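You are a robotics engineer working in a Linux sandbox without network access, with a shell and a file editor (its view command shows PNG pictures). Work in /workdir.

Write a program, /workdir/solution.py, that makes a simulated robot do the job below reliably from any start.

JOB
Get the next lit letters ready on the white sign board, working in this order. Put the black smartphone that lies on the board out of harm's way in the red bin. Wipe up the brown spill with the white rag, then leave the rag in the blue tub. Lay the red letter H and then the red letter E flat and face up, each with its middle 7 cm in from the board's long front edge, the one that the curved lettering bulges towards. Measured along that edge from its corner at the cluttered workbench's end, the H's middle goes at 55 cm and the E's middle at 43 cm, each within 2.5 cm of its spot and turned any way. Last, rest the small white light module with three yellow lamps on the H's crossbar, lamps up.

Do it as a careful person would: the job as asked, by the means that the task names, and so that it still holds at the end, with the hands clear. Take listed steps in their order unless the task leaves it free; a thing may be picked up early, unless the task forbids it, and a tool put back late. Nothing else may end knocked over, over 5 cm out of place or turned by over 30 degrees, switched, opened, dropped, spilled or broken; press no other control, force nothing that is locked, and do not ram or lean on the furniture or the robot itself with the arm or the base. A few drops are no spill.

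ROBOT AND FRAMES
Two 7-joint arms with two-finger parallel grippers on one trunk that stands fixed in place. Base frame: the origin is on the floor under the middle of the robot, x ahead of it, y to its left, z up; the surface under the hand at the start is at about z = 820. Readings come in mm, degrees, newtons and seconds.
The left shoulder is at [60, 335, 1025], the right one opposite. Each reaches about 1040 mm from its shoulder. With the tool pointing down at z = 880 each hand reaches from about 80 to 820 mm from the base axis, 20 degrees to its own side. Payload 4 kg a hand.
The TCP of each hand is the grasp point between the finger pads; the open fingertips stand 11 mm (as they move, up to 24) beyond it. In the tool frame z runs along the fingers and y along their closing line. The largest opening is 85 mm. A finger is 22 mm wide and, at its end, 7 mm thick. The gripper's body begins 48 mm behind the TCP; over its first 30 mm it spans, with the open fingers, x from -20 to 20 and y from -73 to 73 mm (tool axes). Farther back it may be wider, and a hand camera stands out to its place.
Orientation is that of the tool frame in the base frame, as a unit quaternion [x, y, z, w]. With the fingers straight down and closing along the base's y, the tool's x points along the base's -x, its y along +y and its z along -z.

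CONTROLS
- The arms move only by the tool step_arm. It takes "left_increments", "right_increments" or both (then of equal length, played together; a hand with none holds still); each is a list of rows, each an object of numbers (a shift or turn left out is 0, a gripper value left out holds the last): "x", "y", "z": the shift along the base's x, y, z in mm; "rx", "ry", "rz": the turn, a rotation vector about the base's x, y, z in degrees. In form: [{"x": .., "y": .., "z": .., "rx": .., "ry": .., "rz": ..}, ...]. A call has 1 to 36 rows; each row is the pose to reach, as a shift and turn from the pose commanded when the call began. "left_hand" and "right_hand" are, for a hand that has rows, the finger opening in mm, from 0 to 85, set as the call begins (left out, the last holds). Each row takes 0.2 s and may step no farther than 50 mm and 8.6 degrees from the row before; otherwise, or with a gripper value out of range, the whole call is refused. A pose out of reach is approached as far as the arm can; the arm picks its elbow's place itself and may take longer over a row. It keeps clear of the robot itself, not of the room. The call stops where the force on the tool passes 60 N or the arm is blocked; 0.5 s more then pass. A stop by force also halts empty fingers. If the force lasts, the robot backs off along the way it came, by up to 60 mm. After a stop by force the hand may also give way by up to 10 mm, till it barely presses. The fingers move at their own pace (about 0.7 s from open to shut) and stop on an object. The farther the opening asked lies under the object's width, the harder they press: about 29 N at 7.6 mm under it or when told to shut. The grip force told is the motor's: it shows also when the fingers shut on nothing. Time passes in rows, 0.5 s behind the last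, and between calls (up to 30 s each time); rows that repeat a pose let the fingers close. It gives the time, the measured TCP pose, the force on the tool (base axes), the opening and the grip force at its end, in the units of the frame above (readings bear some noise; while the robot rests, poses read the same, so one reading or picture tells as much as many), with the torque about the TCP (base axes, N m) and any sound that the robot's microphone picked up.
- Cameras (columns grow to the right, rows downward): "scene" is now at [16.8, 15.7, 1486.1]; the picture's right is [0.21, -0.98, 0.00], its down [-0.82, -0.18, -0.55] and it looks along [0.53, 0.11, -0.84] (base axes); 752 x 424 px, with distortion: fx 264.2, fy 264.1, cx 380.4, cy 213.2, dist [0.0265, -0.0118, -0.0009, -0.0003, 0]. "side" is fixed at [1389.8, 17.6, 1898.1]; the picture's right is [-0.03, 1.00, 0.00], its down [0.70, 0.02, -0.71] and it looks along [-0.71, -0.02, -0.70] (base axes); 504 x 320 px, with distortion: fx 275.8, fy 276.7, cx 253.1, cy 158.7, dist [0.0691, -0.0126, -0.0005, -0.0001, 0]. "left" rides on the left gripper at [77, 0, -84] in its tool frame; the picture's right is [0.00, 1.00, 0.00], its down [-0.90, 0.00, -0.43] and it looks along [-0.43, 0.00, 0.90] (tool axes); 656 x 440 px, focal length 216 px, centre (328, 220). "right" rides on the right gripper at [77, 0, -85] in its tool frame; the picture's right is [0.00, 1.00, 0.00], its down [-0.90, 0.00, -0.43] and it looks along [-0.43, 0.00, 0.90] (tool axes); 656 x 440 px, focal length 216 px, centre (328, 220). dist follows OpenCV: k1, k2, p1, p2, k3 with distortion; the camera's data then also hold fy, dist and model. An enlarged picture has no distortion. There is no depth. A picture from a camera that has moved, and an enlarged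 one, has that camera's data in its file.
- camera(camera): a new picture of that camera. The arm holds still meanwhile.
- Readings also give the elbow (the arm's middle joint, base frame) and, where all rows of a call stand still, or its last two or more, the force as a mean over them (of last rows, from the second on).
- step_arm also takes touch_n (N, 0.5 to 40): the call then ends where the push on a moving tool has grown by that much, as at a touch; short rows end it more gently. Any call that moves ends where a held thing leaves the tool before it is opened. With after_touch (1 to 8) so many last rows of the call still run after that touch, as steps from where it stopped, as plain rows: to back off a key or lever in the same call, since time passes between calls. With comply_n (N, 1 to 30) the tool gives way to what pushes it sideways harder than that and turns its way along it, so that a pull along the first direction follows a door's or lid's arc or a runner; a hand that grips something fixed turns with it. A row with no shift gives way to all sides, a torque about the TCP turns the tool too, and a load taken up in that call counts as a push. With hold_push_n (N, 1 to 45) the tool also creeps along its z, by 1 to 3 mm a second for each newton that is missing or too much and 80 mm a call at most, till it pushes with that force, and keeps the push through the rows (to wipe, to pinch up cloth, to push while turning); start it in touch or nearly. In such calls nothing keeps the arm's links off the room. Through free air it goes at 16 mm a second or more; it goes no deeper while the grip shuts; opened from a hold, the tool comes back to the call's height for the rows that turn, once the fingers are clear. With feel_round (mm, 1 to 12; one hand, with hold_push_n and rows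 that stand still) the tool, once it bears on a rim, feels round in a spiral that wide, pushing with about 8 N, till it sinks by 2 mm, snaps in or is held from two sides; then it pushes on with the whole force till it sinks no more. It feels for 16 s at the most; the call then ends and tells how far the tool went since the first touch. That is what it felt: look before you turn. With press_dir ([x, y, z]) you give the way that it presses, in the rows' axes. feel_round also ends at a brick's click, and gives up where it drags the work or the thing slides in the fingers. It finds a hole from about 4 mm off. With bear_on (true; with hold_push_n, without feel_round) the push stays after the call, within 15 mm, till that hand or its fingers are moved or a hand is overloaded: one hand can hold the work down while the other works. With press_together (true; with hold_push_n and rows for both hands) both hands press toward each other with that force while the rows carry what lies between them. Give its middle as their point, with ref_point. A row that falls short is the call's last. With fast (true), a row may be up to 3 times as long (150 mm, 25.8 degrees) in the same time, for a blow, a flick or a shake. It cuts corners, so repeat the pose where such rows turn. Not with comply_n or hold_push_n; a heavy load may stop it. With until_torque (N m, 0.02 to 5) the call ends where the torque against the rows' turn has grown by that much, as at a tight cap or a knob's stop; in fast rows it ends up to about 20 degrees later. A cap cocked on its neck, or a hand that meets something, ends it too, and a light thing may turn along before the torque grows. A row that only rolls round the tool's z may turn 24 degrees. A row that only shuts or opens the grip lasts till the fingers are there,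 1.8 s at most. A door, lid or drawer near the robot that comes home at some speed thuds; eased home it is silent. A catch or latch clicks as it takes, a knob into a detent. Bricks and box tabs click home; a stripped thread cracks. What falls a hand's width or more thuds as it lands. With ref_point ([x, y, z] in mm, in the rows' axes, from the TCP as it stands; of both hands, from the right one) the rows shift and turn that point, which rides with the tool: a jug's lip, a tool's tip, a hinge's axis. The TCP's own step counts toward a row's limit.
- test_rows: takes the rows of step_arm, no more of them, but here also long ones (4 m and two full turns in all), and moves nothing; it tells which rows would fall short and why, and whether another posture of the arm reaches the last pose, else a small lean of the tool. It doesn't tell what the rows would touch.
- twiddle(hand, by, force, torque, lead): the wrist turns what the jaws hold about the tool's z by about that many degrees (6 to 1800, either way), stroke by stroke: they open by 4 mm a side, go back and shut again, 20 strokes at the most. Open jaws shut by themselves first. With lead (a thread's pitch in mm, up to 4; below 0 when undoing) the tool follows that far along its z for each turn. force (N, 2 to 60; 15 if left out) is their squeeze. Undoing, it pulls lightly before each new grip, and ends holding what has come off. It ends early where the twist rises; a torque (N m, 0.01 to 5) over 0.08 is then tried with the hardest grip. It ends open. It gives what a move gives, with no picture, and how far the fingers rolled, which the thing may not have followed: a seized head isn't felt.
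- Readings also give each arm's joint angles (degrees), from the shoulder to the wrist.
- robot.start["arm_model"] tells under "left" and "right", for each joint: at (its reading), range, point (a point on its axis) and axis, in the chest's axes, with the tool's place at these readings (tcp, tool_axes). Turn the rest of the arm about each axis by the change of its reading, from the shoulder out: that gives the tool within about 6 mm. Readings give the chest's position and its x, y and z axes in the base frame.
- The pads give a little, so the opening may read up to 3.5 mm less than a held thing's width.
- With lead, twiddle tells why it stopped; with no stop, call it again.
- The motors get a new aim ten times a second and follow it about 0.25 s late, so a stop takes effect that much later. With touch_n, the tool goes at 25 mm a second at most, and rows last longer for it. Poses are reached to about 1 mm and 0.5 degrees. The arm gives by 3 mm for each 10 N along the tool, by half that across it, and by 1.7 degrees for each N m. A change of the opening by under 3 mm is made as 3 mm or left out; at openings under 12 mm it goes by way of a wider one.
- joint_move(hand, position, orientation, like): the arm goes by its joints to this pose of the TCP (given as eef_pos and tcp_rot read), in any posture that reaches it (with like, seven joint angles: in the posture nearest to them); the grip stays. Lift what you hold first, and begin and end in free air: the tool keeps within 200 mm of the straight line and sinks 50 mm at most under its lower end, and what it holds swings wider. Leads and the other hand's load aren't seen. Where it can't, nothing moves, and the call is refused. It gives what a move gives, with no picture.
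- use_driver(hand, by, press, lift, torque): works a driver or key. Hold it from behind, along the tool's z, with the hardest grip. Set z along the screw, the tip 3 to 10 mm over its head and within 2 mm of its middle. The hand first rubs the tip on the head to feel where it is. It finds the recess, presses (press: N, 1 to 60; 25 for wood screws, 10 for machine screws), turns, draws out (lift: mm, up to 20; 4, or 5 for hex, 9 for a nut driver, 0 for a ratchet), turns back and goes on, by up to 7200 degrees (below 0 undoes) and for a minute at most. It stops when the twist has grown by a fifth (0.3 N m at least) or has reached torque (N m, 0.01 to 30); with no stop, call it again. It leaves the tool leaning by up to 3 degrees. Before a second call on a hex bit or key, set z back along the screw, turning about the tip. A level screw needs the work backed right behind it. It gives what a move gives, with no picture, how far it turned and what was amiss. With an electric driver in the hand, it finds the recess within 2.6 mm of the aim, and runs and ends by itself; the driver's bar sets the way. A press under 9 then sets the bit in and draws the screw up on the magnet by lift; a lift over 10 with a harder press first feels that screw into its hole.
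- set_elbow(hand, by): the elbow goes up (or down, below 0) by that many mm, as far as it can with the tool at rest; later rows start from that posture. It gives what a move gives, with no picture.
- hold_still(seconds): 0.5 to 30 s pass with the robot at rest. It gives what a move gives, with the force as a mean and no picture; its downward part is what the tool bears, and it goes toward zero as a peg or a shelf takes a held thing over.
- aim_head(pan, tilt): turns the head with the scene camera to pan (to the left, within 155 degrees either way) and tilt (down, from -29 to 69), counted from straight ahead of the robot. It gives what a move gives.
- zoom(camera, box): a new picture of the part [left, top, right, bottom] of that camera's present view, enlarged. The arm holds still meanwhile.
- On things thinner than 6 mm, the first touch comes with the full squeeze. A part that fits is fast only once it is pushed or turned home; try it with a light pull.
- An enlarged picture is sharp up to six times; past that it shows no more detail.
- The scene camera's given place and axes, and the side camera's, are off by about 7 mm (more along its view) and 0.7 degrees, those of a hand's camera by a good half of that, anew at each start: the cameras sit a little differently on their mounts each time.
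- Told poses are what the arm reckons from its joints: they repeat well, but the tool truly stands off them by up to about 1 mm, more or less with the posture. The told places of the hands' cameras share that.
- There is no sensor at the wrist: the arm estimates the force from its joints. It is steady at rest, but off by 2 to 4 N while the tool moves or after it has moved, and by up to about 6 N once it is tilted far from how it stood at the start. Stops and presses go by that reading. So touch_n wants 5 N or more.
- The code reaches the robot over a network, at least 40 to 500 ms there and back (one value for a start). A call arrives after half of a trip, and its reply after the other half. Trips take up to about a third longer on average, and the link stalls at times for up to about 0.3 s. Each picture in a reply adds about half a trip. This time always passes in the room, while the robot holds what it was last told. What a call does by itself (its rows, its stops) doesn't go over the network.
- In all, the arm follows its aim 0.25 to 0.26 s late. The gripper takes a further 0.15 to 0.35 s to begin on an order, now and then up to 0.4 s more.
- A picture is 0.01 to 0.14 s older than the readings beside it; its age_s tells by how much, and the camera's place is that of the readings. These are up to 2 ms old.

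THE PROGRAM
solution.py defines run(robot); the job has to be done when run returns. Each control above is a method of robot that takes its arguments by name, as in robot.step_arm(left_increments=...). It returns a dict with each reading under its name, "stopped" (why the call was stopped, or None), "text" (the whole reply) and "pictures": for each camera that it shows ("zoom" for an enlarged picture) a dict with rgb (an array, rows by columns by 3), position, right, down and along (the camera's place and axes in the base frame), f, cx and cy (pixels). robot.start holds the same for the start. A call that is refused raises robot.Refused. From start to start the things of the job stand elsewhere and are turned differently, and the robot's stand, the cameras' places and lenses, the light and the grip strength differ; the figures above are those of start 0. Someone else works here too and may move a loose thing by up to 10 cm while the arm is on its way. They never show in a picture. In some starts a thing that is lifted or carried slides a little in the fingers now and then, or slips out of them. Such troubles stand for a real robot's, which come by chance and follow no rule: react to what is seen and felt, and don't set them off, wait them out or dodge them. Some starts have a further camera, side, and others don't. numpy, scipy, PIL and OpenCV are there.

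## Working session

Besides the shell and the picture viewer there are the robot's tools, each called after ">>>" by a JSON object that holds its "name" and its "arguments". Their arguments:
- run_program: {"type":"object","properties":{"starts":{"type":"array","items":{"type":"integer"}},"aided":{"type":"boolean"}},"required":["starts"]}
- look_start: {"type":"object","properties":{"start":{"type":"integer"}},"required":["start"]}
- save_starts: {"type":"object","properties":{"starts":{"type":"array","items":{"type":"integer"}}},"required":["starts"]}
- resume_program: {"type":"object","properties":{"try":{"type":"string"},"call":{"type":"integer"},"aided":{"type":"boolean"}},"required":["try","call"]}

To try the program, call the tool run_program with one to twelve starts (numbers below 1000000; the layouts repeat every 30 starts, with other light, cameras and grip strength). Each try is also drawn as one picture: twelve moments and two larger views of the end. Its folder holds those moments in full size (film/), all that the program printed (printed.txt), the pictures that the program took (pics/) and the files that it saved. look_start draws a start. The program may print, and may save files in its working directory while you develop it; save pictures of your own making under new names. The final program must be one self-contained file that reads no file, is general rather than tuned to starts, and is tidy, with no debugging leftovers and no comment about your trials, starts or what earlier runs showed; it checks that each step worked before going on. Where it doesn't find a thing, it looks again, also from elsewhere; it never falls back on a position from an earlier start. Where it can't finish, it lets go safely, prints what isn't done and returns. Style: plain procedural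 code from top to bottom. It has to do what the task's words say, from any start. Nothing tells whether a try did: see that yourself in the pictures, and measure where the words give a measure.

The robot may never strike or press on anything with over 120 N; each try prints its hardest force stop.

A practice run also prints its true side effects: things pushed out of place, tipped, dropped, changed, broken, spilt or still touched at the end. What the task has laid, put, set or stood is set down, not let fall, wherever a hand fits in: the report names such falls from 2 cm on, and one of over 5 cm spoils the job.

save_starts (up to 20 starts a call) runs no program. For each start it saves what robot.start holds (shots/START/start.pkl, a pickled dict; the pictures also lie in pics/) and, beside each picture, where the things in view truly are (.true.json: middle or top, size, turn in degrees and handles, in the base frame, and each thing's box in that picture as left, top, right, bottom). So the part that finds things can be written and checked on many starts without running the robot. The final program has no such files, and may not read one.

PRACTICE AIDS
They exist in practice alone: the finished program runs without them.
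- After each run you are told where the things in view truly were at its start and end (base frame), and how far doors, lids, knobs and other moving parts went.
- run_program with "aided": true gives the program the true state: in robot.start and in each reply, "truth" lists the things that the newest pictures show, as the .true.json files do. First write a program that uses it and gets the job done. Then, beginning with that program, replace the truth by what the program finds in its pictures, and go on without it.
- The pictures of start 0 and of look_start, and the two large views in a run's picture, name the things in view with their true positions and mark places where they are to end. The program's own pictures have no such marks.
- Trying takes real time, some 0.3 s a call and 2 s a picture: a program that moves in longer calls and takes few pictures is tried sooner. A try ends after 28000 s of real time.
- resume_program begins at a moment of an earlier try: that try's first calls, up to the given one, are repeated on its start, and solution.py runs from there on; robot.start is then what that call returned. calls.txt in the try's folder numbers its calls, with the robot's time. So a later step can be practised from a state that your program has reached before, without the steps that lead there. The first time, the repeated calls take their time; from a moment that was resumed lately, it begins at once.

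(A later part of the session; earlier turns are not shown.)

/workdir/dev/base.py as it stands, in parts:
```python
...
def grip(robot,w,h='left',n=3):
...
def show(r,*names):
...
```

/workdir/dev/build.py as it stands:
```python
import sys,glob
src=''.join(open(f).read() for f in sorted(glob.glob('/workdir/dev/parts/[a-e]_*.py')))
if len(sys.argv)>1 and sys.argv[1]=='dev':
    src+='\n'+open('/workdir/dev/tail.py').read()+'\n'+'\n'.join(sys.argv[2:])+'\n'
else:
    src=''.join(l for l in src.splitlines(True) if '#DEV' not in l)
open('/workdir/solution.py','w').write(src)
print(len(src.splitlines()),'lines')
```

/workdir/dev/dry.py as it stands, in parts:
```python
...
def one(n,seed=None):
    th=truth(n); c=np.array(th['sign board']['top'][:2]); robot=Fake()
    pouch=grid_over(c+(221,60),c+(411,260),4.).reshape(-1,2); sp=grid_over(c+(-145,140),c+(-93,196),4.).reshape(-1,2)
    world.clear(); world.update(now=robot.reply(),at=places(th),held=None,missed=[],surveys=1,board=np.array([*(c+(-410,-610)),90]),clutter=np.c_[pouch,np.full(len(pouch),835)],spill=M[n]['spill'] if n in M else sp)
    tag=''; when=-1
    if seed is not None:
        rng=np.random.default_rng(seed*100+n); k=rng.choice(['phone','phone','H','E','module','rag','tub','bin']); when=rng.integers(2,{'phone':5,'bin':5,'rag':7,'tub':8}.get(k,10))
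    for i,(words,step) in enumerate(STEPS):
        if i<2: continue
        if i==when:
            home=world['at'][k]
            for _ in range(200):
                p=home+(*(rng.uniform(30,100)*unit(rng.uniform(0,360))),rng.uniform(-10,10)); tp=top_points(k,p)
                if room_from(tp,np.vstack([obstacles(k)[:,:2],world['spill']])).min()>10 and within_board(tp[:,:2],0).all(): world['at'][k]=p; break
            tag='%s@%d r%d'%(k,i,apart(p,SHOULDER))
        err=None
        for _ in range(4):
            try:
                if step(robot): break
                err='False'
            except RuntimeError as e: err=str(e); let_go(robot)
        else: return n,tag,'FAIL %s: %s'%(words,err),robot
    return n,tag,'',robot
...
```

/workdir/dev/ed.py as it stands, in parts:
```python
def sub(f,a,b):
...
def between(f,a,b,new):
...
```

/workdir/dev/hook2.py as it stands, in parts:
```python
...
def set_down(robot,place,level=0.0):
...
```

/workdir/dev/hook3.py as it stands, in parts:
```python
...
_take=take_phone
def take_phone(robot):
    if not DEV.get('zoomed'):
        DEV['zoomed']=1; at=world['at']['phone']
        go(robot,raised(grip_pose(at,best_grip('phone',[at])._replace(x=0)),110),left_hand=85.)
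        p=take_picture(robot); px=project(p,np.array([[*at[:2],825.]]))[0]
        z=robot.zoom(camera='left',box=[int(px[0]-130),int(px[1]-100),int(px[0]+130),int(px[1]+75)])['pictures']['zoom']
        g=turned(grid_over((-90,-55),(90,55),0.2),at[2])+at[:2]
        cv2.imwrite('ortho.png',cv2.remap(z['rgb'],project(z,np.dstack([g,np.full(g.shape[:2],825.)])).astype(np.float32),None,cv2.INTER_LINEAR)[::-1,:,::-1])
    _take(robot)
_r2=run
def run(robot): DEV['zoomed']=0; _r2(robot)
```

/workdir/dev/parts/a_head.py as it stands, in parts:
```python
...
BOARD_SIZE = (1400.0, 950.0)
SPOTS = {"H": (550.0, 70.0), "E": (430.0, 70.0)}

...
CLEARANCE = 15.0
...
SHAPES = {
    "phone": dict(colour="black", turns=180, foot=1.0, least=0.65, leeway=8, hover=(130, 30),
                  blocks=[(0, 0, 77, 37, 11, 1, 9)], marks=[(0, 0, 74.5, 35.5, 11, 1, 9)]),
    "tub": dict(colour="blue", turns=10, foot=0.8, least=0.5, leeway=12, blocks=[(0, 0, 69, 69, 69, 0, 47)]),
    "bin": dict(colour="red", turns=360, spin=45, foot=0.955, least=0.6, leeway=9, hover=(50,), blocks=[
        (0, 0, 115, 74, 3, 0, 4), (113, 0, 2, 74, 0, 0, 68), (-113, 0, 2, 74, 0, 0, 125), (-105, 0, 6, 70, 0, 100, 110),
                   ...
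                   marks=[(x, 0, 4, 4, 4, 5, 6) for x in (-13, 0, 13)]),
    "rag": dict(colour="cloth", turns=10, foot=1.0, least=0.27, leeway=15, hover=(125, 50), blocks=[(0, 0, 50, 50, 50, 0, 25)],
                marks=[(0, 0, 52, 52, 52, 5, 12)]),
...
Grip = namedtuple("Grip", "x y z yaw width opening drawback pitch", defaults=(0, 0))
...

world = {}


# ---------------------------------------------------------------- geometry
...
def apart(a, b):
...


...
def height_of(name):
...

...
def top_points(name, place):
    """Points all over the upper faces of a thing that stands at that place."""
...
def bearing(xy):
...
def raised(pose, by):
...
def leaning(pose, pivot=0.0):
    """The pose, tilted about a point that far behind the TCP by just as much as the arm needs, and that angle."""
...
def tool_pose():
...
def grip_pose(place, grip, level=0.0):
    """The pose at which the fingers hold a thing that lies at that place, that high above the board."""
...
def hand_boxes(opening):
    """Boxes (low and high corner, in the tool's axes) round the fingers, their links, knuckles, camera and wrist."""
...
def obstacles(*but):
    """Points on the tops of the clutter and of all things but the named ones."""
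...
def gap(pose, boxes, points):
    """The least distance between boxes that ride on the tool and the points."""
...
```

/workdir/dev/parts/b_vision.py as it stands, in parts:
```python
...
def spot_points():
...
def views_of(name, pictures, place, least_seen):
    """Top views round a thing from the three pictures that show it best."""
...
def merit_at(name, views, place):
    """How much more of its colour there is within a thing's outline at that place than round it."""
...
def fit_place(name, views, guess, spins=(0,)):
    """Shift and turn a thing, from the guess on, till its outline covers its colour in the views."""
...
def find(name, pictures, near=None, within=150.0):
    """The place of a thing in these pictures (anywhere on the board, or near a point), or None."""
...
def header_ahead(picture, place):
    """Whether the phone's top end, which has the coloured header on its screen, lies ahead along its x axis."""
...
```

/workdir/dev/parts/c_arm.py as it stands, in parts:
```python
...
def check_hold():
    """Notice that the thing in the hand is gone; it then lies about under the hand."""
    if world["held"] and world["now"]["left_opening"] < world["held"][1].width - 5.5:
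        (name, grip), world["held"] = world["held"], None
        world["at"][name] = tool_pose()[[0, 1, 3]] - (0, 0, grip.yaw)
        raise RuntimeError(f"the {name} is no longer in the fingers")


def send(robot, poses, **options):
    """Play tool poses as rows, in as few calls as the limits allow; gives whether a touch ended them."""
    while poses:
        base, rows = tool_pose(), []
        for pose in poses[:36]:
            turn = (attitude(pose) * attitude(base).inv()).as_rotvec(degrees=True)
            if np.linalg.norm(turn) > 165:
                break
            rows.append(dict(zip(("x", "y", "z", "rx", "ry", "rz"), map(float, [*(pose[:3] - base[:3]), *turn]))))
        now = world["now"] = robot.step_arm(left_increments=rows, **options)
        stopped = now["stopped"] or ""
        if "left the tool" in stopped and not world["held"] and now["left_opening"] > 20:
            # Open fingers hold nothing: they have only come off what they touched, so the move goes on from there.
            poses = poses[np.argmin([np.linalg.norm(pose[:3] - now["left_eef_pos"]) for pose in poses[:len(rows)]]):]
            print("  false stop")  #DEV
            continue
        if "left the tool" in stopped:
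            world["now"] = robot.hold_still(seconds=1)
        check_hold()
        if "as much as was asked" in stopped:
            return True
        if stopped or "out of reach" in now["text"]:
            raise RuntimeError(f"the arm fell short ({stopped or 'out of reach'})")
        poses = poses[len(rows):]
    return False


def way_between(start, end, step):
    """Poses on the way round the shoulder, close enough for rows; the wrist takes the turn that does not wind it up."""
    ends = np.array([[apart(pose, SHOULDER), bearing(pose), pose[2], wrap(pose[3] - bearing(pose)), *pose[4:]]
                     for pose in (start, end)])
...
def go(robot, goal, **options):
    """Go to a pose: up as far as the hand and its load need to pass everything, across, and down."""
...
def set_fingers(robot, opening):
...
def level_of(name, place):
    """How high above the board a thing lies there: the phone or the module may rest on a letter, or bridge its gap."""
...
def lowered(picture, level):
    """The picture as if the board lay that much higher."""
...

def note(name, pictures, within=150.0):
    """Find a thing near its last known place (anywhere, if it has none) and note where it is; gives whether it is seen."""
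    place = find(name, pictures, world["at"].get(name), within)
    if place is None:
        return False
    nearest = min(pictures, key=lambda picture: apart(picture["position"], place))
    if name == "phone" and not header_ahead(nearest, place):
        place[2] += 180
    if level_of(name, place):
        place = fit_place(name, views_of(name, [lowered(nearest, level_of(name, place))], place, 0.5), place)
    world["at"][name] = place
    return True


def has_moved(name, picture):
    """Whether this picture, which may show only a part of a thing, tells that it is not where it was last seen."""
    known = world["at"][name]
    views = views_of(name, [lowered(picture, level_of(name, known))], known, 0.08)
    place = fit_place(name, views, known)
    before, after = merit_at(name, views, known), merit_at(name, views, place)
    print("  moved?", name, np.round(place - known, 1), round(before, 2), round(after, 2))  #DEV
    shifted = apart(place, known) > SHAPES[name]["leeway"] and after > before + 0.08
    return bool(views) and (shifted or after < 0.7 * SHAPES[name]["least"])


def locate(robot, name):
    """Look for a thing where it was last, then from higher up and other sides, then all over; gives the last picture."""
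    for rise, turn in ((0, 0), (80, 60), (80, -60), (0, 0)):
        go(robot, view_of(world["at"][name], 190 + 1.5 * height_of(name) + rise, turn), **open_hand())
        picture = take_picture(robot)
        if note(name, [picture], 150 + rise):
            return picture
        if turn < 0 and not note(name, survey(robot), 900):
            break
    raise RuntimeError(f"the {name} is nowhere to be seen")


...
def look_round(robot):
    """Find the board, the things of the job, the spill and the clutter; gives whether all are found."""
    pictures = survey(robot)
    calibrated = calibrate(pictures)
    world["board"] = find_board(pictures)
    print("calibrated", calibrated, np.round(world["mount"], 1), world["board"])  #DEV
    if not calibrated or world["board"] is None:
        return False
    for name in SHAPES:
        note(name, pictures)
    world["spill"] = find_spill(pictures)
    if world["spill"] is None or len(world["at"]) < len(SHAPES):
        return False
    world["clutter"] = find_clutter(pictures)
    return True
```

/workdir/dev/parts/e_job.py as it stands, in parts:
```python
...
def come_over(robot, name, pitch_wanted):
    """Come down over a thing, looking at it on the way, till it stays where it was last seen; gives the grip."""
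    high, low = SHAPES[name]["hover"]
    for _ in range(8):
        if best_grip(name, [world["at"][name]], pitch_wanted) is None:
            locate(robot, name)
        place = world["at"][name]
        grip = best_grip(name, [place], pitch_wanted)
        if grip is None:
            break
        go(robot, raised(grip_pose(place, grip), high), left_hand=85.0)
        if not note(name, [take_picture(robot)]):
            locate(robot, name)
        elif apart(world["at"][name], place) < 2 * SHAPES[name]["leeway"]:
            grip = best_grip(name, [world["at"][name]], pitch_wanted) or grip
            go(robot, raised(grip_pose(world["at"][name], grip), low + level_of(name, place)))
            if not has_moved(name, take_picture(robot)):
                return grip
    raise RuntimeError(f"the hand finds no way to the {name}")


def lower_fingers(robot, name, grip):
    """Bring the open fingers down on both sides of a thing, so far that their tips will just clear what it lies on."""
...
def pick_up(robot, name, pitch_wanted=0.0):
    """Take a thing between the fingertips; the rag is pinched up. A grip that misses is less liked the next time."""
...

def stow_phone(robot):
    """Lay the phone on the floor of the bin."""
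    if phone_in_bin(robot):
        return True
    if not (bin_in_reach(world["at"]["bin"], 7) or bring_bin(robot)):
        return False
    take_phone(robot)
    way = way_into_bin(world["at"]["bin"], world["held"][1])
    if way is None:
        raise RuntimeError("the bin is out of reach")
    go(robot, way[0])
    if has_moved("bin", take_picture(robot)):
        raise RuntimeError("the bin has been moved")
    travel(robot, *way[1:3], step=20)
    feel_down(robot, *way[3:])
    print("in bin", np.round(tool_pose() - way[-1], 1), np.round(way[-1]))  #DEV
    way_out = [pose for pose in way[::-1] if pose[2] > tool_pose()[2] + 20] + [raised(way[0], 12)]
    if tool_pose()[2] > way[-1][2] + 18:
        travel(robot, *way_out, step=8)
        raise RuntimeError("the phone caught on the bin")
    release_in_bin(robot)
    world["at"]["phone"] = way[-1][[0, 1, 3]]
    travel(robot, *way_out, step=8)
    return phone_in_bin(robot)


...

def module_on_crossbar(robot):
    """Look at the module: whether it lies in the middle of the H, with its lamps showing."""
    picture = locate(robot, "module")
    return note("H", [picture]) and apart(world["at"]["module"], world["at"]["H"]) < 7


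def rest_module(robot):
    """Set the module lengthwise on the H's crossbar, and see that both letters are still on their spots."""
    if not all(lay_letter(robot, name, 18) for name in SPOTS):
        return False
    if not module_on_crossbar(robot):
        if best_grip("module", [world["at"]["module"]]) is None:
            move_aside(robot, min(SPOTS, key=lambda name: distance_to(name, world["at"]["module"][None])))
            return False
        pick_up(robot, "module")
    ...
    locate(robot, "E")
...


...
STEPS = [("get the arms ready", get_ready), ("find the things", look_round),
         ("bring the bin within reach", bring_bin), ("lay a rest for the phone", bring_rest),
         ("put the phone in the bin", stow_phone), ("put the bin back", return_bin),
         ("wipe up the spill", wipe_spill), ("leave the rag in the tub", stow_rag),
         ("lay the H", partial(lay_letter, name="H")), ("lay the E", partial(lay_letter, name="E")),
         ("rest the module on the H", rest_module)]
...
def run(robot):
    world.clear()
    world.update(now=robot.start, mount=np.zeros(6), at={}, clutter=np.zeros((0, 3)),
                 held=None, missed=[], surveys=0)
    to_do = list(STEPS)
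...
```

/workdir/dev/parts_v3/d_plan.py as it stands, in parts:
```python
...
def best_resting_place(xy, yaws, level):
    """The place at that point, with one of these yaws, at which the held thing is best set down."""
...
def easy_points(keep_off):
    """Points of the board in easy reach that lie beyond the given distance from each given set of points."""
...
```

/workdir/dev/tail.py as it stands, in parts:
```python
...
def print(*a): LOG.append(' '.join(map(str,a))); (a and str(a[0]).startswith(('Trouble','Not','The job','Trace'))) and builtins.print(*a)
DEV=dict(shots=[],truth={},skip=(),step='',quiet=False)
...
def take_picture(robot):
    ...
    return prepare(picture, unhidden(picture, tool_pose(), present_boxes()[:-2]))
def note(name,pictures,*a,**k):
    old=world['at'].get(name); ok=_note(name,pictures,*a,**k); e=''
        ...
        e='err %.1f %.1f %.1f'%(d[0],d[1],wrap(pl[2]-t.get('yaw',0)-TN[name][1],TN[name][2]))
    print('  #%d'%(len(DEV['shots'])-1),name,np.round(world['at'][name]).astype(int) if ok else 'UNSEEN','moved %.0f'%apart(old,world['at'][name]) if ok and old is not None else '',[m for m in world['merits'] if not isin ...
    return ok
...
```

View /workdir/dev/m1.png

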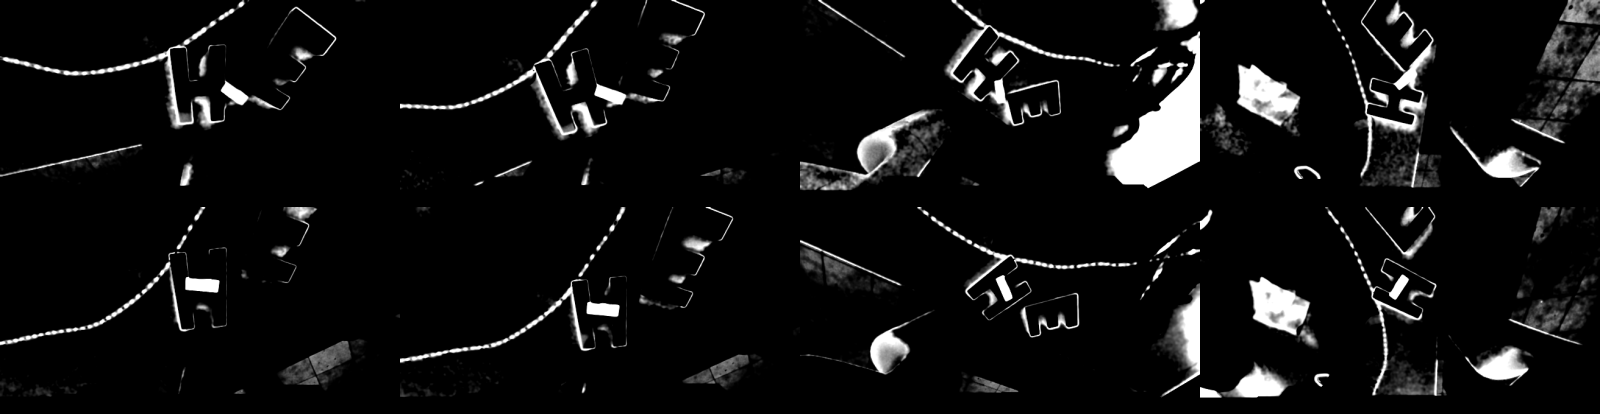

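```bash
cd /workdir/dev; cp -r parts parts_v4; cat > fix5.py <<'EOF'
from ed import *
sub(A,'''    "rag": dict(colour="cloth"''','''    "module's back": dict(colour="cloth", turns=180, foot=1.0, least=0.72, blocks=[(0, 0, 22, 7.5, 0, 0, 5)]),
    "rag": dict(colour="cloth"''')
sub(A,'''SPOTS = {''','''THINGS = ("phone", "tub", "bin", "H", "E", "module", "rag")
SPOTS = {''')
sub(A,'''
world = {}
''','''# Taken by its ends with the first of these grips and set down with the second, the module is rolled a quarter turn.
ROLLING_GRIPS = (Grip(0, 2.3, 0, 90, 44, 60, pitch=55), Grip(0, 7, 0, 90, 44, 60, pitch=-35))

world = {}
''')
sub(C,'''        world["at"][name] = tool_pose()[[0, 1, 3]] - (0, 0, grip.yaw)
''','''        world["at"][name] = tool_pose()[[0, 1, 3]] - (0, 0, grip.yaw)
        world["slipped"].add(name)
''')
between(C,"def note(","def locate(",'''def note(name, pictures, within=150.0):
    """Find a thing near its last known place, or anywhere if it has none, and note where; gives whether it is seen."""
    look, place = name, find(name, pictures, world["at"].get(name), within)
    if place is None and name == "module" and name in world["slipped"]:
        look, place = "module's back", find("module's back", pictures, world["at"][name], min(within, 120))
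    if place is None:
        return False
    nearest = min(pictures, key=lambda picture: apart(picture["position"], place))
    if name == "phone" and not header_ahead(nearest, place):
        place[2] += 180
    if level_of(name, place):
        place = fit_place(look, views_of(look, [lowered(nearest, level_of(name, place))], place, 0.5), place)
    world["at"][name], world["shows"][name] = place, look
    return True


def has_moved(name, picture):
    """Whether this picture, which may show only a part of a thing, tells that it is not where it was last seen."""
    look, known, leeway = world["shows"][name], world["at"][name], SHAPES[name]["leeway"]
    views = views_of(look, [lowered(picture, level_of(name, known))], known, 0.08)
    place = fit_place(look, views, known)
    before, after = merit_at(look, views, known), merit_at(look, views, place)
    print("  moved?", look, np.round(place - known, 1), round(before, 2), round(after, 2))  #DEV
    shifted = apart(place, known) > leeway and after > before + 0.08
    if not views or not (shifted or after < 0.7 * SHAPES[look]["least"]):
        return False
    # If full views have twice found the thing at this same place again, it is the partial view that errs.
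    world["doubted"].append((name, known))
    return sum(other == name and apart(at, known) < leeway for other, at in world["doubted"]) < 3


''')
sub(C,'''    for name in SHAPES:
        note(name, pictures)''','''    for name in THINGS:
        note(name, pictures)''')
sub(C,'''len(world["at"]) < len(SHAPES)''','''len(world["at"]) < len(THINGS)''')
s=open('parts/d_plan.py').read()
open('parts/d_plan.py','w').write(s+'''

def rolling_place():
    """The nearest place for the module at which the hand can tilt far to both sides over it."""
    others = obstacles("module")
    points = easy_points([(others, 70), (spot_points(), 110), (top_points("bin", world["at"]["bin"]), 280)])
    for xy in sorted(points, key=partial(apart, world["at"]["module"])):
        for turn in (0, 180):
            place = np.array([*xy, bearing(xy) + turn])
            poses = [grip_pose(place, grip) for grip in ROLLING_GRIPS]
            if all(leaning(pose)[1] == 0 and gap(pose, hand_boxes(60), others) > CLEARANCE for pose in poses):
                return place
    raise RuntimeError("there is no room to turn the module over")
''')
sub(E,'''        if not note(name, [take_picture(robot)]):
            locate(robot, name)
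''','''        picture = take_picture(robot)
        for letter in SPOTS if name in ("phone", "module") else ():
            note(letter, [picture])
        if not note(name, [picture]):
            locate(robot, name)
''')
between(E,"def take_phone(","def stow_phone(",'''def take_phone(robot):
    """On the bare board only the very fingertips get hold of the phone, so it is laid on the E and taken from there."""
    pick_up(robot, "phone")
    for _ in range(2):
        if world.get("rest ready") and not level_of("phone", world["at"]["phone"]):
            rest, level = world["at"]["E"], height_of("E")
            set_down(robot, best_resting_place(rest, rest[2] + np.array([0, 180]), level), level)
            pick_up(robot, "phone")


''')
between(E,"def module_on_crossbar(","def rest_module(",'''def turn_module_over(robot):
    """Lay a module that has fallen on its face where there is room, and roll it over its edge so that its lamps show."""
    place = rolling_place()
    pick_up(robot, "module")
    set_down(robot, best_resting_place(place, place[2] + np.array([0, 180]), 0))
    world["at"]["module"] = place
    for _ in range(2):
        go(robot, raised(grip_pose(place, ROLLING_GRIPS[0]), 25))
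        lower_fingers(robot, "module", ROLLING_GRIPS[0])
        set_fingers(robot, 0)
        print("  opening", world["now"]["left_opening"])  #DEV
        world["held"] = ("module", ROLLING_GRIPS[1])
        set_down(robot, place)


def module_on_crossbar(robot):
    """Look at the module: whether it lies in the middle of the H, with its lamps showing."""
    picture = locate(robot, "module")
    lamps_up = world["shows"]["module"] == "module"
    return lamps_up and note("H", [picture]) and apart(world["at"]["module"], world["at"]["H"]) < 7


''')
sub(E,'''            return False
        pick_up(robot, "module")
        letter''','''            return False
        if world["shows"]["module"] != "module":
            turn_module_over(robot)
            return False
        pick_up(robot, "module")
        letter''')
sub(E,'''    world.update(now=robot.start, mount=np.zeros(6), at={}, clutter=np.zeros((0, 3)),
                 held=None, missed=[], surveys=0)''','''    world.update(now=robot.start, mount=np.zeros(6), at={}, shows={}, clutter=np.zeros((0, 3)),
                 held=None, missed=[], doubted=[], slipped=set(), surveys=0)''')
EOF
python3 fix5.py; sed -i "s/held=None,missed=\[\],surveys=1/held=None,missed=[],doubted=[],slipped=set(),shows={n:n for n in THINGS},surveys=1/" dry.py; python3 dry.py > dry.new; grep -cE 'FAIL|CRASH' dry.new
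cat > hook4.py <<'EOF'
# turn the module face down with the rolling move itself, then let the program recover
DEV['skip']=('wipe','rag','bin','phone'); DEV['look']=False
def flip_first(robot):
    if DEV['done']: return True
    DEV['done'].append(1); locate(robot,'module'); world['slipped'].add('module'); turn_module_over(robot); locate(robot,'module')
    builtins.print('after the first roll it shows:',world['shows']['module']); return True
STEPS.insert(len(STEPS)-1,('flip',flip_first))
_r2=run
def run(robot): DEV['done']=[]; _r2(robot)
EOF
sed -i "s/print('  #%d'%(len(DEV\['shots'\])-1),name,/print('  #%d'%(len(DEV['shots'])-1),world['shows'].get(name,name),/" tail.py; python3 build.py dev "$(cat hook4.py)"
```

```text
0
1418 lines
```

>>> {"name": "run_program", "arguments": {"starts": [502,504], "aided": true}}

```text
start 502: the program ran to its end; ended at 281 s after 149 calls; force stops 0; side effects: none; picture: runs/037_start502/film.png
truly, at the start (base frame, mm): black smartphone middle [714.0, 441.0, 825.0], turned 108.0 degrees; parts bin middle [902.0, 791.0, 883.0], turned 140.0 degrees; white rag middle [555.0, 248.0, 827.0], its own corners [[487.0, 243.0, 822.0], [508.0, 218.0, 821.0], [590.0, 191.0, 821.0], [558.0, 189.0, 827.0]], 52% lying open; blue plastic tub middle [702.0, 256.0, 843.0], turned 82.0 degrees; red letter h middle [310.0, 711.0, 825.0], turned -90.0 degrees; sign board top [640.0, 300.0, 820.0], turned -90.0 degrees; red letter e middle [272.0, 473.0, 825.0], turned -90.0 degrees; light module middle [461.0, 394.0, 822.0], turned -27.0 degrees; curled blue liner scrap middle [405.0, -19.0, 834.0], its own corners [[438.0, -92.0, 837.0], [435.0, 11.0, 829.0], [439.0, 13.0, 827.0], [438.0, -87.0, 837.0]],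 66% lying open; self-adhesive light strip middle [534.0, 10.0, 829.0], its own corners [[502.0, 5.0, 821.0], [881.0, 145.0, 823.0], [881.0, 145.0, 829.0], [501.0, 0.0, 821.0]], 98% lying open; blue backing liner middle [535.0, 10.0, 829.0], its own corners [[462.0, 21.0, 826.0], [880.0, 146.0, 823.0], [880.0, 146.0, 829.0], [461.0, 17.0, 822.0]], 99% lying open
truly, at the end (base frame, mm): black smartphone middle [714.0, 441.0, 825.0], turned 108.0 degrees; parts bin middle [902.0, 791.0, 883.0], turned 140.0 degrees; white rag middle [555.0, 248.0, 827.0], its own corners [[487.0, 243.0, 822.0], [508.0, 218.0, 821.0], [590.0, 191.0, 821.0], [558.0, 189.0, 827.0]], 52% lying open; blue plastic tub middle [702.0, 256.0, 843.0], turned 82.0 degrees; red letter h middle [299.0, 240.0, 826.0], turned -110.0 degrees; sign board top [640.0, 300.0, 820.0], turned -90.0 degrees; red letter e middle [299.0, 119.0, 825.0], turned -130.0 degrees; light module middle [299.0, 241.0, 833.0], turned -109.0 degrees; curled blue liner scrap middle [405.0, -19.0, 834.0], its own corners [[438.0, -92.0, 837.0], [435.0, 11.0, 829.0], [439.0, 13.0, 827.0], [438.0, -87.0, 837.0]], 66% lying open; self-adhesive light strip middle [534.0, 10.0, 829.0], its own corners [[502.0, 5.0, 821.0], [881.0, 145.0, 823.0], [881.0, 145.0, 829.0], [501.0, 0.0, 821.0]], 98% lying open; blue backing liner middle [535.0, 10.0, 829.0], its own corners [[462.0, 21.0, 826.0], [880.0, 146.0, 823.0], [880.0, 146.0, 829.0], [461.0, 17.0, 822.0]], 99% lying open
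after the first roll it shows: module's back
The job is done.

start 504: the program ran to its end; ended at 639 s after 471 calls; force stops 0; side effects: none; picture: runs/037_start504/film.png
truly, at the start (base frame, mm): black smartphone middle [623.0, 483.0, 825.0], turned -86.0 degrees; parts bin middle [498.0, 727.0, 884.0], turned 90.0 degrees; white rag middle [505.0, 248.0, 827.0], its own corners [[437.0, 243.0, 822.0], [458.0, 218.0, 821.0], [540.0, 191.0, 821.0], [508.0, 189.0, 827.0]], 52% lying open; blue plastic tub middle [670.0, 240.0, 843.0], turned -90.0 degrees; red letter h middle [259.0, 541.0, 825.0], turned -90.0 degrees; sign board top [590.0, 300.0, 820.0], turned -90.0 degrees; red letter e middle [229.0, 383.0, 825.0], turned -90.0 degrees; light module middle [385.0, 309.0, 822.0], turned -82.0 degrees; curled blue liner scrap middle [355.0, -19.0, 834.0], its own corners [[388.0, -92.0, 837.0], [385.0, 11.0, 829.0], [389.0, 13.0, 827.0], [388.0, -87.0, 837.0]], 66% lying open; blue backing liner middle [485.0, 10.0, 829.0], its own corners [[412.0, 21.0, 826.0], [830.0, 146.0, 823.0], [830.0, 146.0, 829.0], [411.0, 17.0, 822.0]], 99% lying open; self-adhesive light strip middle [484.0, 10.0, 829.0], its own corners [[452.0, 5.0, 821.0], [831.0, 145.0, 823.0], [831.0, 145.0, 829.0], [451.0, 0.0, 821.0]], 98% lying open
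truly, at the end (base frame, mm): black smartphone middle [623.0, 483.0, 825.0], turned -86.0 degrees; parts bin middle [498.0, 727.0, 884.0], turned 90.0 degrees; white rag middle [505.0, 248.0, 827.0], its own corners [[437.0, 243.0, 822.0], [458.0, 218.0, 821.0], [540.0, 191.0, 821.0], [508.0, 189.0, 827.0]], 52% lying open; blue plastic tub middle [670.0, 240.0, 843.0], turned -90.0 degrees; red letter h middle [248.0, 238.0, 826.0], turned -120.0 degrees; sign board top [590.0, 300.0, 820.0], turned -90.0 degrees; red letter e middle [248.0, 116.0, 825.0], turned -140.0 degrees; light module middle [247.0, 237.0, 833.0], turned 61.0 degrees; curled blue liner scrap middle [355.0, -19.0, 834.0], its own corners [[388.0, -92.0, 837.0], [385.0, 11.0, 829.0], [389.0, 13.0, 827.0], [388.0, -87.0, 837.0]], 66% lying open; self-adhesive light strip middle [484.0, 10.0, 829.0], its own corners [[452.0, 5.0, 821.0], [831.0, 145.0, 823.0], [831.0, 145.0, 829.0], [451.0, 0.0, 821.0]], 98% lying open; blue backing liner middle [485.0, 10.0, 829.0], its own corners [[412.0, 21.0, 826.0], [830.0, 146.0, 823.0], [830.0, 146.0, 829.0], [411.0, 17.0, 822.0]], 99% lying open
truly, parts that move: black smartphone side button slides from 0 (shut) to 1 (open) mm: -0 at the start, -0 to -0 on the way, -0 at the end
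after the first roll it shows: module's back
Trouble: the hand finds no way to the module.
Trouble: the hand finds no way to the module.
Trouble: the hand finds no way to the module.
Trouble: the hand finds no way to the module.
Trouble: the hand finds no way to the module.
Trouble: the hand finds no way to the module.
Trouble: the hand finds no way to the module.
Trouble: the hand finds no way to the module.
The job is done.
```

```bash
cd /workdir/runs; sed -n '/== flip/,$p' 037_start502/log.txt | grep -v ' [HE] ' | cut -c1-120 | head -48; echo; sed -n '/== rest the/,$p' 037_start504/log.txt | grep -v ' [HE] ' | cut -c1-120 | head -10;  sed -n '/== rest the/,$p' 037_start504/log.txt | grep -v ' [HE] ' | cut -c1-120 | tail -32 | head -22
```

```text
== flip t=102
  #17 module [460 395 152] moved 0 [0.83, 0.27, 0.27] err -0.6 0.9 -0.5
  #18 module [461 394 152] moved 1 [0.8, 0.28, 0.26] err -0.3 0.1 -0.5
  moved? module [0.2 0.  0. ] 0.82 0.82
module (0, 0, 0, 180, 15, 36, 0, 0) level -0.1
  moved? module [-0.2  0.   0. ] 0.82 0.82
  opening 14.8
module set down -0.1 [445. 380. 844.   7.  -0.   0.]
module (0, 2.3, 0, 90, 44, 60, 0, 55) level -0.0
  opening 44.0
module set down 0.1 [447. 361. 844. -83. -35.  -0.]
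module (0, 2.3, 0, 90, 44, 60, 0, 55) level 0.6
  opening 44.0
module set down -0.2 [447. 361. 844. -83. -35.  -0.]
  #21 module's back [444 377   7] moved 3 [0.9, 0.2, 0.14] err -1.0 2.2 -1.1
  #24 module's back [444 377   9] moved 1 [0.92, 0.2, 0.04] err -0.6 2.0 0.8
  #25 module's back [444 377   9] moved 0 [0.76, 0.57, 0.21] err -0.8 2.0 0.8
  moved? module's back [-0.5  0.  -1.2] 0.71 0.71
module (0, 0, 0, 0, 15, 36, 0, 0) level -0.2
  moved? module's back [-0.5 -0.7  0. ] 0.81 0.84
  opening 14.8
module set down 0.0 [445. 380. 844.   7.  -0.   0.]
module (0, 2.3, 0, 90, 44, 60, 0, 55) level -0.1
  opening 44.0
module set down -0.0 [447. 361. 844. -83. -35.  -0.]
module (0, 2.3, 0, 90, 44, 60, 0, 55) level -0.0
  opening 44.0
module set down -0.0 [447. 361. 844. -83. -35.  -0.]
  #30 module [446 376   8] moved 4 [0.83, 0.28, 0.27] err -1.2 1.0 -0.5
  #31 module [446 376   8] moved 0 [0.8, 0.27, 0.27] err -0.9 1.2 -0.5
  moved? module [ 0.4 -0.4  0.6] 0.8 0.82
module (0, 0, 0, 0, 15, 36, 0, 0) level -0.1
  moved? module [ 0.2 -0.2  0. ] 0.76 0.77
  opening 15.2
module set down 1.2 [ 299.  242.  854. -109.   -0.    0.]
  #36 module [298 242  71] moved 1 [0.85, 0.29, 0.29] err -1.1 1.1 -0.4
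The job is done.
end t=281

  #26 module's back [383 297 171] moved 0 [0.93, 0.6, 0.39] err -2.0 -12.2 73.2
  #27 module's back [383 297 171] moved 0 [0.82, 0.6, 0.12] err -2.2 -12.2 72.6
  moved? module's back [64.2  1.8  0. ] -0.0 0.0
  #29 module's back [390 376 170] moved 80 [0.86, 0.58, 0.11] err 4.6 67.4 72.0
  #30 module's back UNSEEN  [0.71, 0.15, 0.04] 
  #31 module's back [391 376 169] moved 1 [0.94, 0.37, 0.2] err 5.5 67.0 71.4
  #32 module's back UNSEEN  [0.67, 0.16, 0.07] 
  #33 module's back [390 375 169] moved 1 [0.93, 0.19, 0.14] err 5.1 66.5 71.4
  #34 module's back UNSEEN  [0.71, 0.13, 0.04] 
  #35 module's back [390 376 169] moved 0 [0.93, 0.35, 0.17] err 5.1 66.7 71.4
  #167 module's back UNSEEN  [0.69, 0.14, 0.06] 
  #168 module's back [390 376 170] moved 0 [0.93, 0.18, 0.13] err 5.1 66.7 72.0
  #169 module's back UNSEEN  [0.7, 0.15, 0.06] 
  #170 module's back [390 376 170] moved 0 [0.94, 0.36, 0.2] err 5.1 66.7 72.0
  #171 module's back UNSEEN  [0.69, 0.14, 0.06] 
  #172 module's back [390 376 170] moved 0 [0.93, 0.36, 0.21] err 5.1 66.7 72.0
  #173 module's back UNSEEN  [0.69, 0.15, 0.06] 
  #174 module's back [390 376 169] moved 0 [0.93, 0.36, 0.2] err 5.1 66.5 71.4
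Trouble: the hand finds no way to the module.
  #177 module's back [390 376 169] moved 0 [0.93, 0.2, 0.2] err 5.1 66.7 71.4
  #178 module's back [390 376 169] moved 0 [0.72, 0.14, 0.06] err 4.9 66.5 71.4
  moved? module's back [-0.2  0.5  0. ] 0.64 0.63
module (0, 0, 0, 180, 15, 36, 0, 0) level 0.1
  moved? module's back [-0.9 -0.5  1.9] 0.61 0.65
  opening 14.9
module set down 0.6 [385. 365. 844.   5.  -0.   0.]
module (0, 2.3, 0, 90, 44, 60, 0, 55) level 0.1
  opening 44.0
module set down 0.1 [387. 345. 844. -85. -35.  -0.]
module (0, 2.3, 0, 90, 44, 60, 0, 55) level 0.7
  opening 44.0
module set down 0.1 [387. 345. 844. -85. -35.  -0.]
```

```bash
cd /workdir/dev; sed -i 's/foot=1.0, least=0.72, blocks=\[(0, 0, 22, 7.5/foot=1.0, least=0.62, blocks=[(0, 0, 22, 7.5/' parts/a_head.py; grep -n "module's back" parts/a_head.py; python3 build.py dev "$(cat hook2.py)"
```

```text
52:    "module's back": dict(colour="cloth", turns=180, foot=1.0, least=0.62, blocks=[(0, 0, 22, 7.5, 0, 0, 5)]),
1426 lines
```

>>> {"name": "run_program", "arguments": {"starts": [501,509,506,500], "aided": true}}

```text
start 501: the program ran to its end; ended at 426 s after 261 calls; force stops 0; side effects: none; picture: runs/038_start501/film.png
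truly, at the start (base frame, mm): black smartphone middle [704.0, 307.0, 825.0], turned 124.0 degrees; parts bin middle [818.0, 665.0, 883.0], turned 147.0 degrees; white rag middle [505.0, 148.0, 827.0], its own corners [[437.0, 143.0, 822.0], [458.0, 118.0, 821.0], [540.0, 91.0, 821.0], [508.0, 89.0, 827.0]], 52% lying open; blue plastic tub middle [670.0, 140.0, 843.0], turned -90.0 degrees; red letter h middle [295.0, 607.0, 825.0], turned -90.0 degrees; sign board top [590.0, 200.0, 820.0], turned -90.0 degrees; red letter e middle [253.0, 393.0, 825.0], turned -90.0 degrees; light module middle [493.0, 284.0, 822.0], turned -54.0 degrees; curled blue liner scrap middle [355.0, -119.0, 834.0], its own corners [[388.0, -192.0, 837.0], [385.0, -89.0, 829.0], [389.0, -87.0, 827.0], [388.0, -187.0, 837.0]], 66% lying open; self-adhesive light strip middle [484.0, -90.0, 829.0], its own corners [[452.0, -95.0, 821.0], [831.0, 45.0, 823.0], [831.0, 45.0, 829.0], [451.0, -100.0, 821.0]], 98% lying open; blue backing liner middle [485.0, -90.0, 829.0], its own corners [[412.0, -79.0, 826.0], [830.0, 46.0, 823.0], [830.0, 46.0, 829.0], [411.0, -83.0, 822.0]], 99% lying open
truly, at the end (base frame, mm): black smartphone middle [824.0, 665.0, 829.0], turned 146.0 degrees; parts bin middle [819.0, 663.0, 883.0], turned 147.0 degrees; white rag middle [505.0, 148.0, 827.0], its own corners [[437.0, 143.0, 822.0], [458.0, 118.0, 821.0], [540.0, 91.0, 821.0], [508.0, 89.0, 827.0]], 52% lying open; blue plastic tub middle [670.0, 140.0, 843.0], turned -90.0 degrees; red letter h middle [249.0, 140.0, 825.0], turned -139.0 degrees; sign board top [590.0, 200.0, 820.0], turned -90.0 degrees; red letter e middle [250.0, 19.0, 825.0], turned 110.0 degrees; light module middle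 [249.0, 139.0, 832.0], turned -139.0 degrees; curled blue liner scrap middle [355.0, -119.0, 834.0], its own corners [[388.0, -192.0, 837.0], [385.0, -89.0, 829.0], [389.0, -87.0, 827.0], [388.0, -187.0, 837.0]], 66% lying open; self-adhesive light strip middle [484.0, -90.0, 829.0], its own corners [[452.0, -95.0, 821.0], [831.0, 45.0, 823.0], [831.0, 45.0, 829.0], [451.0, -100.0, 821.0]], 98% lying open; blue backing liner middle [485.0, -90.0, 829.0], its own corners [[412.0, -79.0, 826.0], [830.0, 46.0, 823.0], [830.0, 46.0, 829.0], [411.0, -83.0, 822.0]], 99% lying open
truly, parts that move: black smartphone side button slides from 0 (shut) to 1 (open) mm: -0 at the start, -0 to -0 on the way, -0 at the end
Trouble: the E is no longer in the fingers.
phone mode 3
Trouble: the phone is no longer in the fingers.
module mode 3
Trouble: the module is no longer in the fingers.
Trouble: the module has been moved.
Trouble: the module has been moved.
Trouble: the module is no longer in the fingers.
The job is done.

start 509: the program ran to its end; ended at 396 s after 197 calls; force stops 0; side effects: none; picture: runs/038_start509/film.png
truly, at the start (base frame, mm): black smartphone middle [642.0, 509.0, 825.0], turned 84.0 degrees; parts bin middle [671.0, 876.0, 883.0], turned 173.0 degrees; white rag middle [505.0, 298.0, 827.0], its own corners [[437.0, 293.0, 822.0], [458.0, 268.0, 821.0], [540.0, 241.0, 821.0], [508.0, 239.0, 827.0]], 52% lying open; blue plastic tub middle [670.0, 290.0, 843.0], turned -90.0 degrees; red letter h middle [263.0, 620.0, 825.0], turned -90.0 degrees; sign board top [590.0, 350.0, 820.0], turned -90.0 degrees; red letter e middle [221.0, 511.0, 825.0], turned -90.0 degrees; light module middle [218.0, 407.0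, 822.0], turned -134.0 degrees; curled blue liner scrap middle [355.0, 31.0, 834.0], its own corners [[388.0, -42.0, 837.0], [385.0, 61.0, 829.0], [389.0, 63.0, 827.0], [388.0, -37.0, 837.0]], 66% lying open; blue backing liner middle [485.0, 60.0, 829.0], its own corners [[412.0, 71.0, 826.0], [830.0, 196.0, 823.0], [830.0, 196.0, 829.0], [411.0, 67.0, 822.0]], 99% lying open; self-adhesive light strip middle [484.0, 60.0, 829.0], its own corners [[452.0, 55.0, 821.0], [831.0, 195.0, 823.0], [831.0, 195.0, 829.0], [451.0, 50.0, 821.0]], 98% lying open
truly, at the end (base frame, mm): black smartphone middle [676.0, 881.0, 830.0], turned 173.0 degrees; parts bin middle [671.0, 876.0, 883.0], turned 173.0 degrees; white rag middle [505.0, 298.0, 827.0], its own corners [[437.0, 293.0, 822.0], [458.0, 268.0, 821.0], [540.0, 241.0, 821.0], [508.0, 239.0, 827.0]], 52% lying open; blue plastic tub middle [670.0, 290.0, 843.0], turned -90.0 degrees; red letter h middle [249.0, 289.0, 826.0], turned -100.0 degrees; sign board top [590.0, 350.0, 820.0], turned -90.0 degrees; red letter e middle [248.0, 168.0, 825.0], turned -130.0 degrees; light module middle [247.0, 285.0, 833.0], turned -99.0 degrees; curled blue liner scrap middle [355.0, 31.0, 834.0], its own corners [[388.0, -42.0, 837.0], [385.0, 61.0, 829.0], [389.0, 63.0, 827.0], [388.0, -37.0, 837.0]], 66% lying open; self-adhesive light strip middle [484.0, 60.0, 829.0], its own corners [[452.0, 55.0, 821.0], [831.0, 195.0, 823.0], [831.0, 195.0, 829.0], [451.0, 50.0, 821.0]], 98% lying open; blue backing liner middle [485.0, 60.0, 829.0], its own corners [[412.0, 71.0, 826.0], [830.0, 196.0, 823.0], [830.0, 196.0, 829.0], [411.0, 67.0, 822.0]], 99% lying open
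truly, parts that move: black smartphone side button slides from 0 (shut) to 1 (open) mm: -0 at the start, -0 to -0 on the way, -0 at the end
phone mode 3
Trouble: the phone is no longer in the fingers.
module mode 3
Trouble: the module is no longer in the fingers.
The job is done.

start 506: the program ran to its end; ended at 331 s after 190 calls; force stops 0; side effects: none; picture: runs/038_start506/film.png
truly, at the start (base frame, mm): black smartphone middle [695.0, 494.0, 825.0], turned 26.0 degrees; parts bin middle [594.0, 785.0, 883.0], turned -145.0 degrees; white rag middle [505.0, 248.0, 827.0], its own corners [[437.0, 243.0, 822.0], [458.0, 218.0, 821.0], [540.0, 191.0, 821.0], [508.0, 189.0, 827.0]], 52% lying open; blue plastic tub middle [670.0, 240.0, 843.0], turned -90.0 degrees; red letter h middle [316.0, 620.0, 825.0], turned -90.0 degrees; sign board top [590.0, 300.0, 820.0], turned -90.0 degrees; red letter e middle [258.0, 510.0, 825.0], turned -90.0 degrees; light module middle [292.0, 370.0, 823.0], turned -94.0 degrees; curled blue liner scrap middle [355.0, -19.0, 834.0], its own corners [[388.0, -92.0, 837.0], [385.0, 11.0, 829.0], [389.0, 13.0, 827.0], [388.0, -87.0, 837.0]], 66% lying open; self-adhesive light strip middle [484.0, 10.0, 829.0], its own corners [[452.0, 5.0, 821.0], [831.0, 145.0, 823.0], [831.0, 145.0, 829.0], [451.0, 1.0, 821.0]], 98% lying open; blue backing liner middle [485.0, 10.0, 829.0], its own corners [[412.0, 21.0, 826.0], [830.0, 146.0, 823.0], [830.0, 146.0, 829.0], [411.0, 17.0, 822.0]], 99% lying open
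truly, at the end (base frame, mm): black smartphone middle [592.0, 787.0, 830.0], turned -145.0 degrees; parts bin middle [594.0, 785.0, 883.0], turned -145.0 degrees; white rag middle [505.0, 248.0, 827.0], its own corners [[437.0, 243.0, 822.0], [458.0, 218.0, 821.0], [540.0, 191.0, 821.0], [508.0, 189.0, 827.0]], 52% lying open; blue plastic tub middle [670.0, 240.0, 843.0], turned -90.0 degrees; red letter h middle [248.0, 239.0, 826.0], turned -120.0 degrees; sign board top [590.0, 300.0, 820.0], turned -90.0 degrees; red letter e middle [249.0, 118.0, 825.0], turned -140.0 degrees; light module middle [248.0, 237.0, 833.0], turned -120.0 degrees; curled blue liner scrap middle [355.0, -19.0, 834.0], its own corners [[388.0, -92.0, 837.0], [385.0, 11.0, 829.0], [389.0, 13.0, 827.0], [388.0, -87.0, 837.0]], 66% lying open; self-adhesive light strip middle [484.0, 10.0, 829.0], its own corners [[452.0, 5.0, 821.0], [831.0, 145.0, 823.0], [831.0, 145.0, 829.0], [451.0, 1.0, 821.0]], 98% lying open; blue backing liner middle [485.0, 10.0, 829.0], its own corners [[412.0, 21.0, 826.0], [830.0, 146.0, 823.0], [830.0, 146.0, 829.0], [411.0, 17.0, 822.0]], 99% lying open
truly, parts that move: black smartphone side button slides from 0 (shut) to 1 (open) mm: -0 at the start, -0 to -0 on the way, -0 at the end
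phone mode 1
Trouble: the phone is no longer in the fingers.
Trouble: the H is no longer in the fingers.
module mode 1
Trouble: the module is no longer in the fingers.
The job is done.

start 500: the program ran to its end; ended at 341 s after 194 calls; force stops 0; side effects: none; picture: runs/038_start500/film.png
truly, at the start (base frame, mm): black smartphone middle [596.0, 499.0, 825.0], turned 105.0 degrees; parts bin middle [650.0, 681.0, 882.0], turned -77.0 degrees; white rag middle [455.0, 248.0, 827.0], its own corners [[387.0, 243.0, 822.0], [408.0, 218.0, 821.0], [490.0, 191.0, 821.0], [458.0, 189.0, 827.0]], 52% lying open; blue plastic tub middle [643.0, 348.0, 843.0], turned 4.0 degrees; red letter h middle [244.0, 705.0, 825.0], turned -90.0 degrees; sign board top [540.0, 300.0, 820.0], turned -90.0 degrees; red letter e middle [192.0, 555.0, 825.0], turned -90.0 degrees; light module middle [328.0, 497.0, 823.0], turned 148.0 degrees; blue backing liner middle [435.0, 10.0, 829.0], its own corners [[362.0, 21.0, 826.0], [780.0, 146.0, 823.0], [780.0, 146.0, 829.0], [361.0, 17.0, 822.0]], 99% lying open; self-adhesive light strip middle [434.0, 10.0, 829.0], its own corners [[402.0, 5.0, 821.0], [781.0, 145.0, 823.0], [781.0, 145.0, 829.0], [401.0, 0.0, 821.0]], 98% lying open; curled blue liner scrap middle [305.0, -19.0, 834.0], its own corners [[338.0, -92.0, 837.0], [335.0, 11.0, 829.0], [339.0, 13.0, 827.0], [338.0, -87.0, 837.0]], 66% lying open
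truly, at the end (base frame, mm): black smartphone middle [626.0, 674.0, 829.0], turned 103.0 degrees; parts bin middle [650.0, 680.0, 883.0], turned -77.0 degrees; white rag middle [455.0, 248.0, 827.0], its own corners [[387.0, 243.0, 822.0], [408.0, 218.0, 821.0], [490.0, 191.0, 821.0], [458.0, 189.0, 827.0]], 52% lying open; blue plastic tub middle [643.0, 348.0, 843.0], turned 4.0 degrees; red letter h middle [200.0, 238.0, 826.0], turned -120.0 degrees; sign board top [540.0, 300.0, 820.0], turned -90.0 degrees; red letter e middle [199.0, 118.0, 825.0], turned -140.0 degrees; light module middle [198.0, 239.0, 833.0], turned 60.0 degrees; curled blue liner scrap middle [305.0, -19.0, 834.0], its own corners [[338.0, -92.0, 837.0], [335.0, 11.0, 829.0], [339.0, 13.0, 827.0], [338.0, -87.0, 837.0]], 66% lying open; self-adhesive light strip middle [434.0, 10.0, 829.0], its own corners [[402.0, 5.0, 821.0], [781.0, 145.0, 823.0], [781.0, 145.0, 829.0], [401.0, 0.0, 821.0]], 98% lying open; blue backing liner middle [435.0, 10.0, 829.0], its own corners [[362.0, 21.0, 826.0], [780.0, 146.0, 823.0], [780.0, 146.0, 829.0], [361.0, 17.0, 822.0]], 99% lying open; small black relay middle [604.0, -624.0, 814.0], turned -86.0 degrees
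truly, parts that move: black smartphone side button slides from 0 (shut) to 1 (open) mm: -0 at the start, -0 to -0 on the way, -0 at the end
phone mode 0
Trouble: the phone is no longer in the fingers.
Trouble: the E is no longer in the fingers.
module mode 0
Trouble: the module is no longer in the fingers.
The job is done.
```

```bash
cd /workdir/dev; cp -r parts parts_v5; python3 build.py; awk 'length>120{print FILENAME":"FNR": "length": "$0}' /workdir/solution.py; python3 - <<'EOF'
import ast,re
src=open('/workdir/solution.py').read(); t=ast.parse(src)
for n in t.body:
    if isinstance(n,ast.FunctionDef):
        c=len(re.findall(r'\b'+n.name+r'\b',src))
        if c<2: print('UNUSED',n.name)
        names={x.id for x in ast.walk(n) if isinstance(x,ast.Name) and isinstance(x.ctx,ast.Load)}
        for x in ast.walk(n):
            if isinstance(x,ast.Name) and isinstance(x.ctx,ast.Store) and x.id not in names and x.id!='_': print('unused var',n.name,x.id)
        for a in n.args.args:
            if a.arg not in names: print('unused arg',n.name,a.arg)
    if isinstance(n,ast.Assign):
        for x in ast.walk(n.targets[0]):
            if isinstance(x,ast.Name) and len(re.findall(r'\b'+x.id+r'\b',src))<2: print('UNUSED',x.id)
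print('no doc:',[n.name for n in t.body if isinstance(n,ast.FunctionDef) and not ast.get_docstring(n)])
print(sorted(set(re.findall(r'world(?:\.get\(|\.setdefault\(|\[)"([^"]+)"',src))))
EOF
```

```text
1353 lines
/workdir/solution.py:50: 129:     "module": dict(colour="yellow", turns=180, foot=1.0, least=0.27, leeway=4, hover=(70, 25), blocks=[(0, 0, 22, 7.5, 0, 0, 5)],
/workdir/solution.py:53: 127:     "rag": dict(colour="cloth", turns=10, foot=1.0, least=0.27, leeway=15, hover=(125, 50), blocks=[(0, 0, 50, 50, 50, 0, 25)],
/workdir/solution.py:778: 121:     """Look for a thing where it was last, then from higher up and other sides, then all over; gives the last picture."""
/workdir/solution.py:914: 121:     """An upright pose at the middle of these stops, turned so that the hand keeps clear of the points at all of them."""
/workdir/solution.py:1280: 121:     """Lay a module that has fallen on its face where there is room, and roll it over its edge so that its lamps show."""
no doc: ['unit', 'heading', 'wrap', 'turned', 'apart', 'ramp', 'height_of', 'placed', 'bearing', 'attitude', 'pose_of', 'raised', 'tool_pose', 'present_boxes', 'project', 'on_board', 'board_point', 'spot_points', 'within_board', 'looks_of', 'size_of', 'draw', 'outline_in', 'set_fingers', 'take_picture', 'open_hand', 'release', 'move_aside', 'run']
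['at', 'bin home', 'board', 'clean board', 'clutter', 'doubted', 'held', 'missed', 'mount', 'now', 'rest ready', 'shows', 'slipped', 'spill', 'stain', 'surveys']
```

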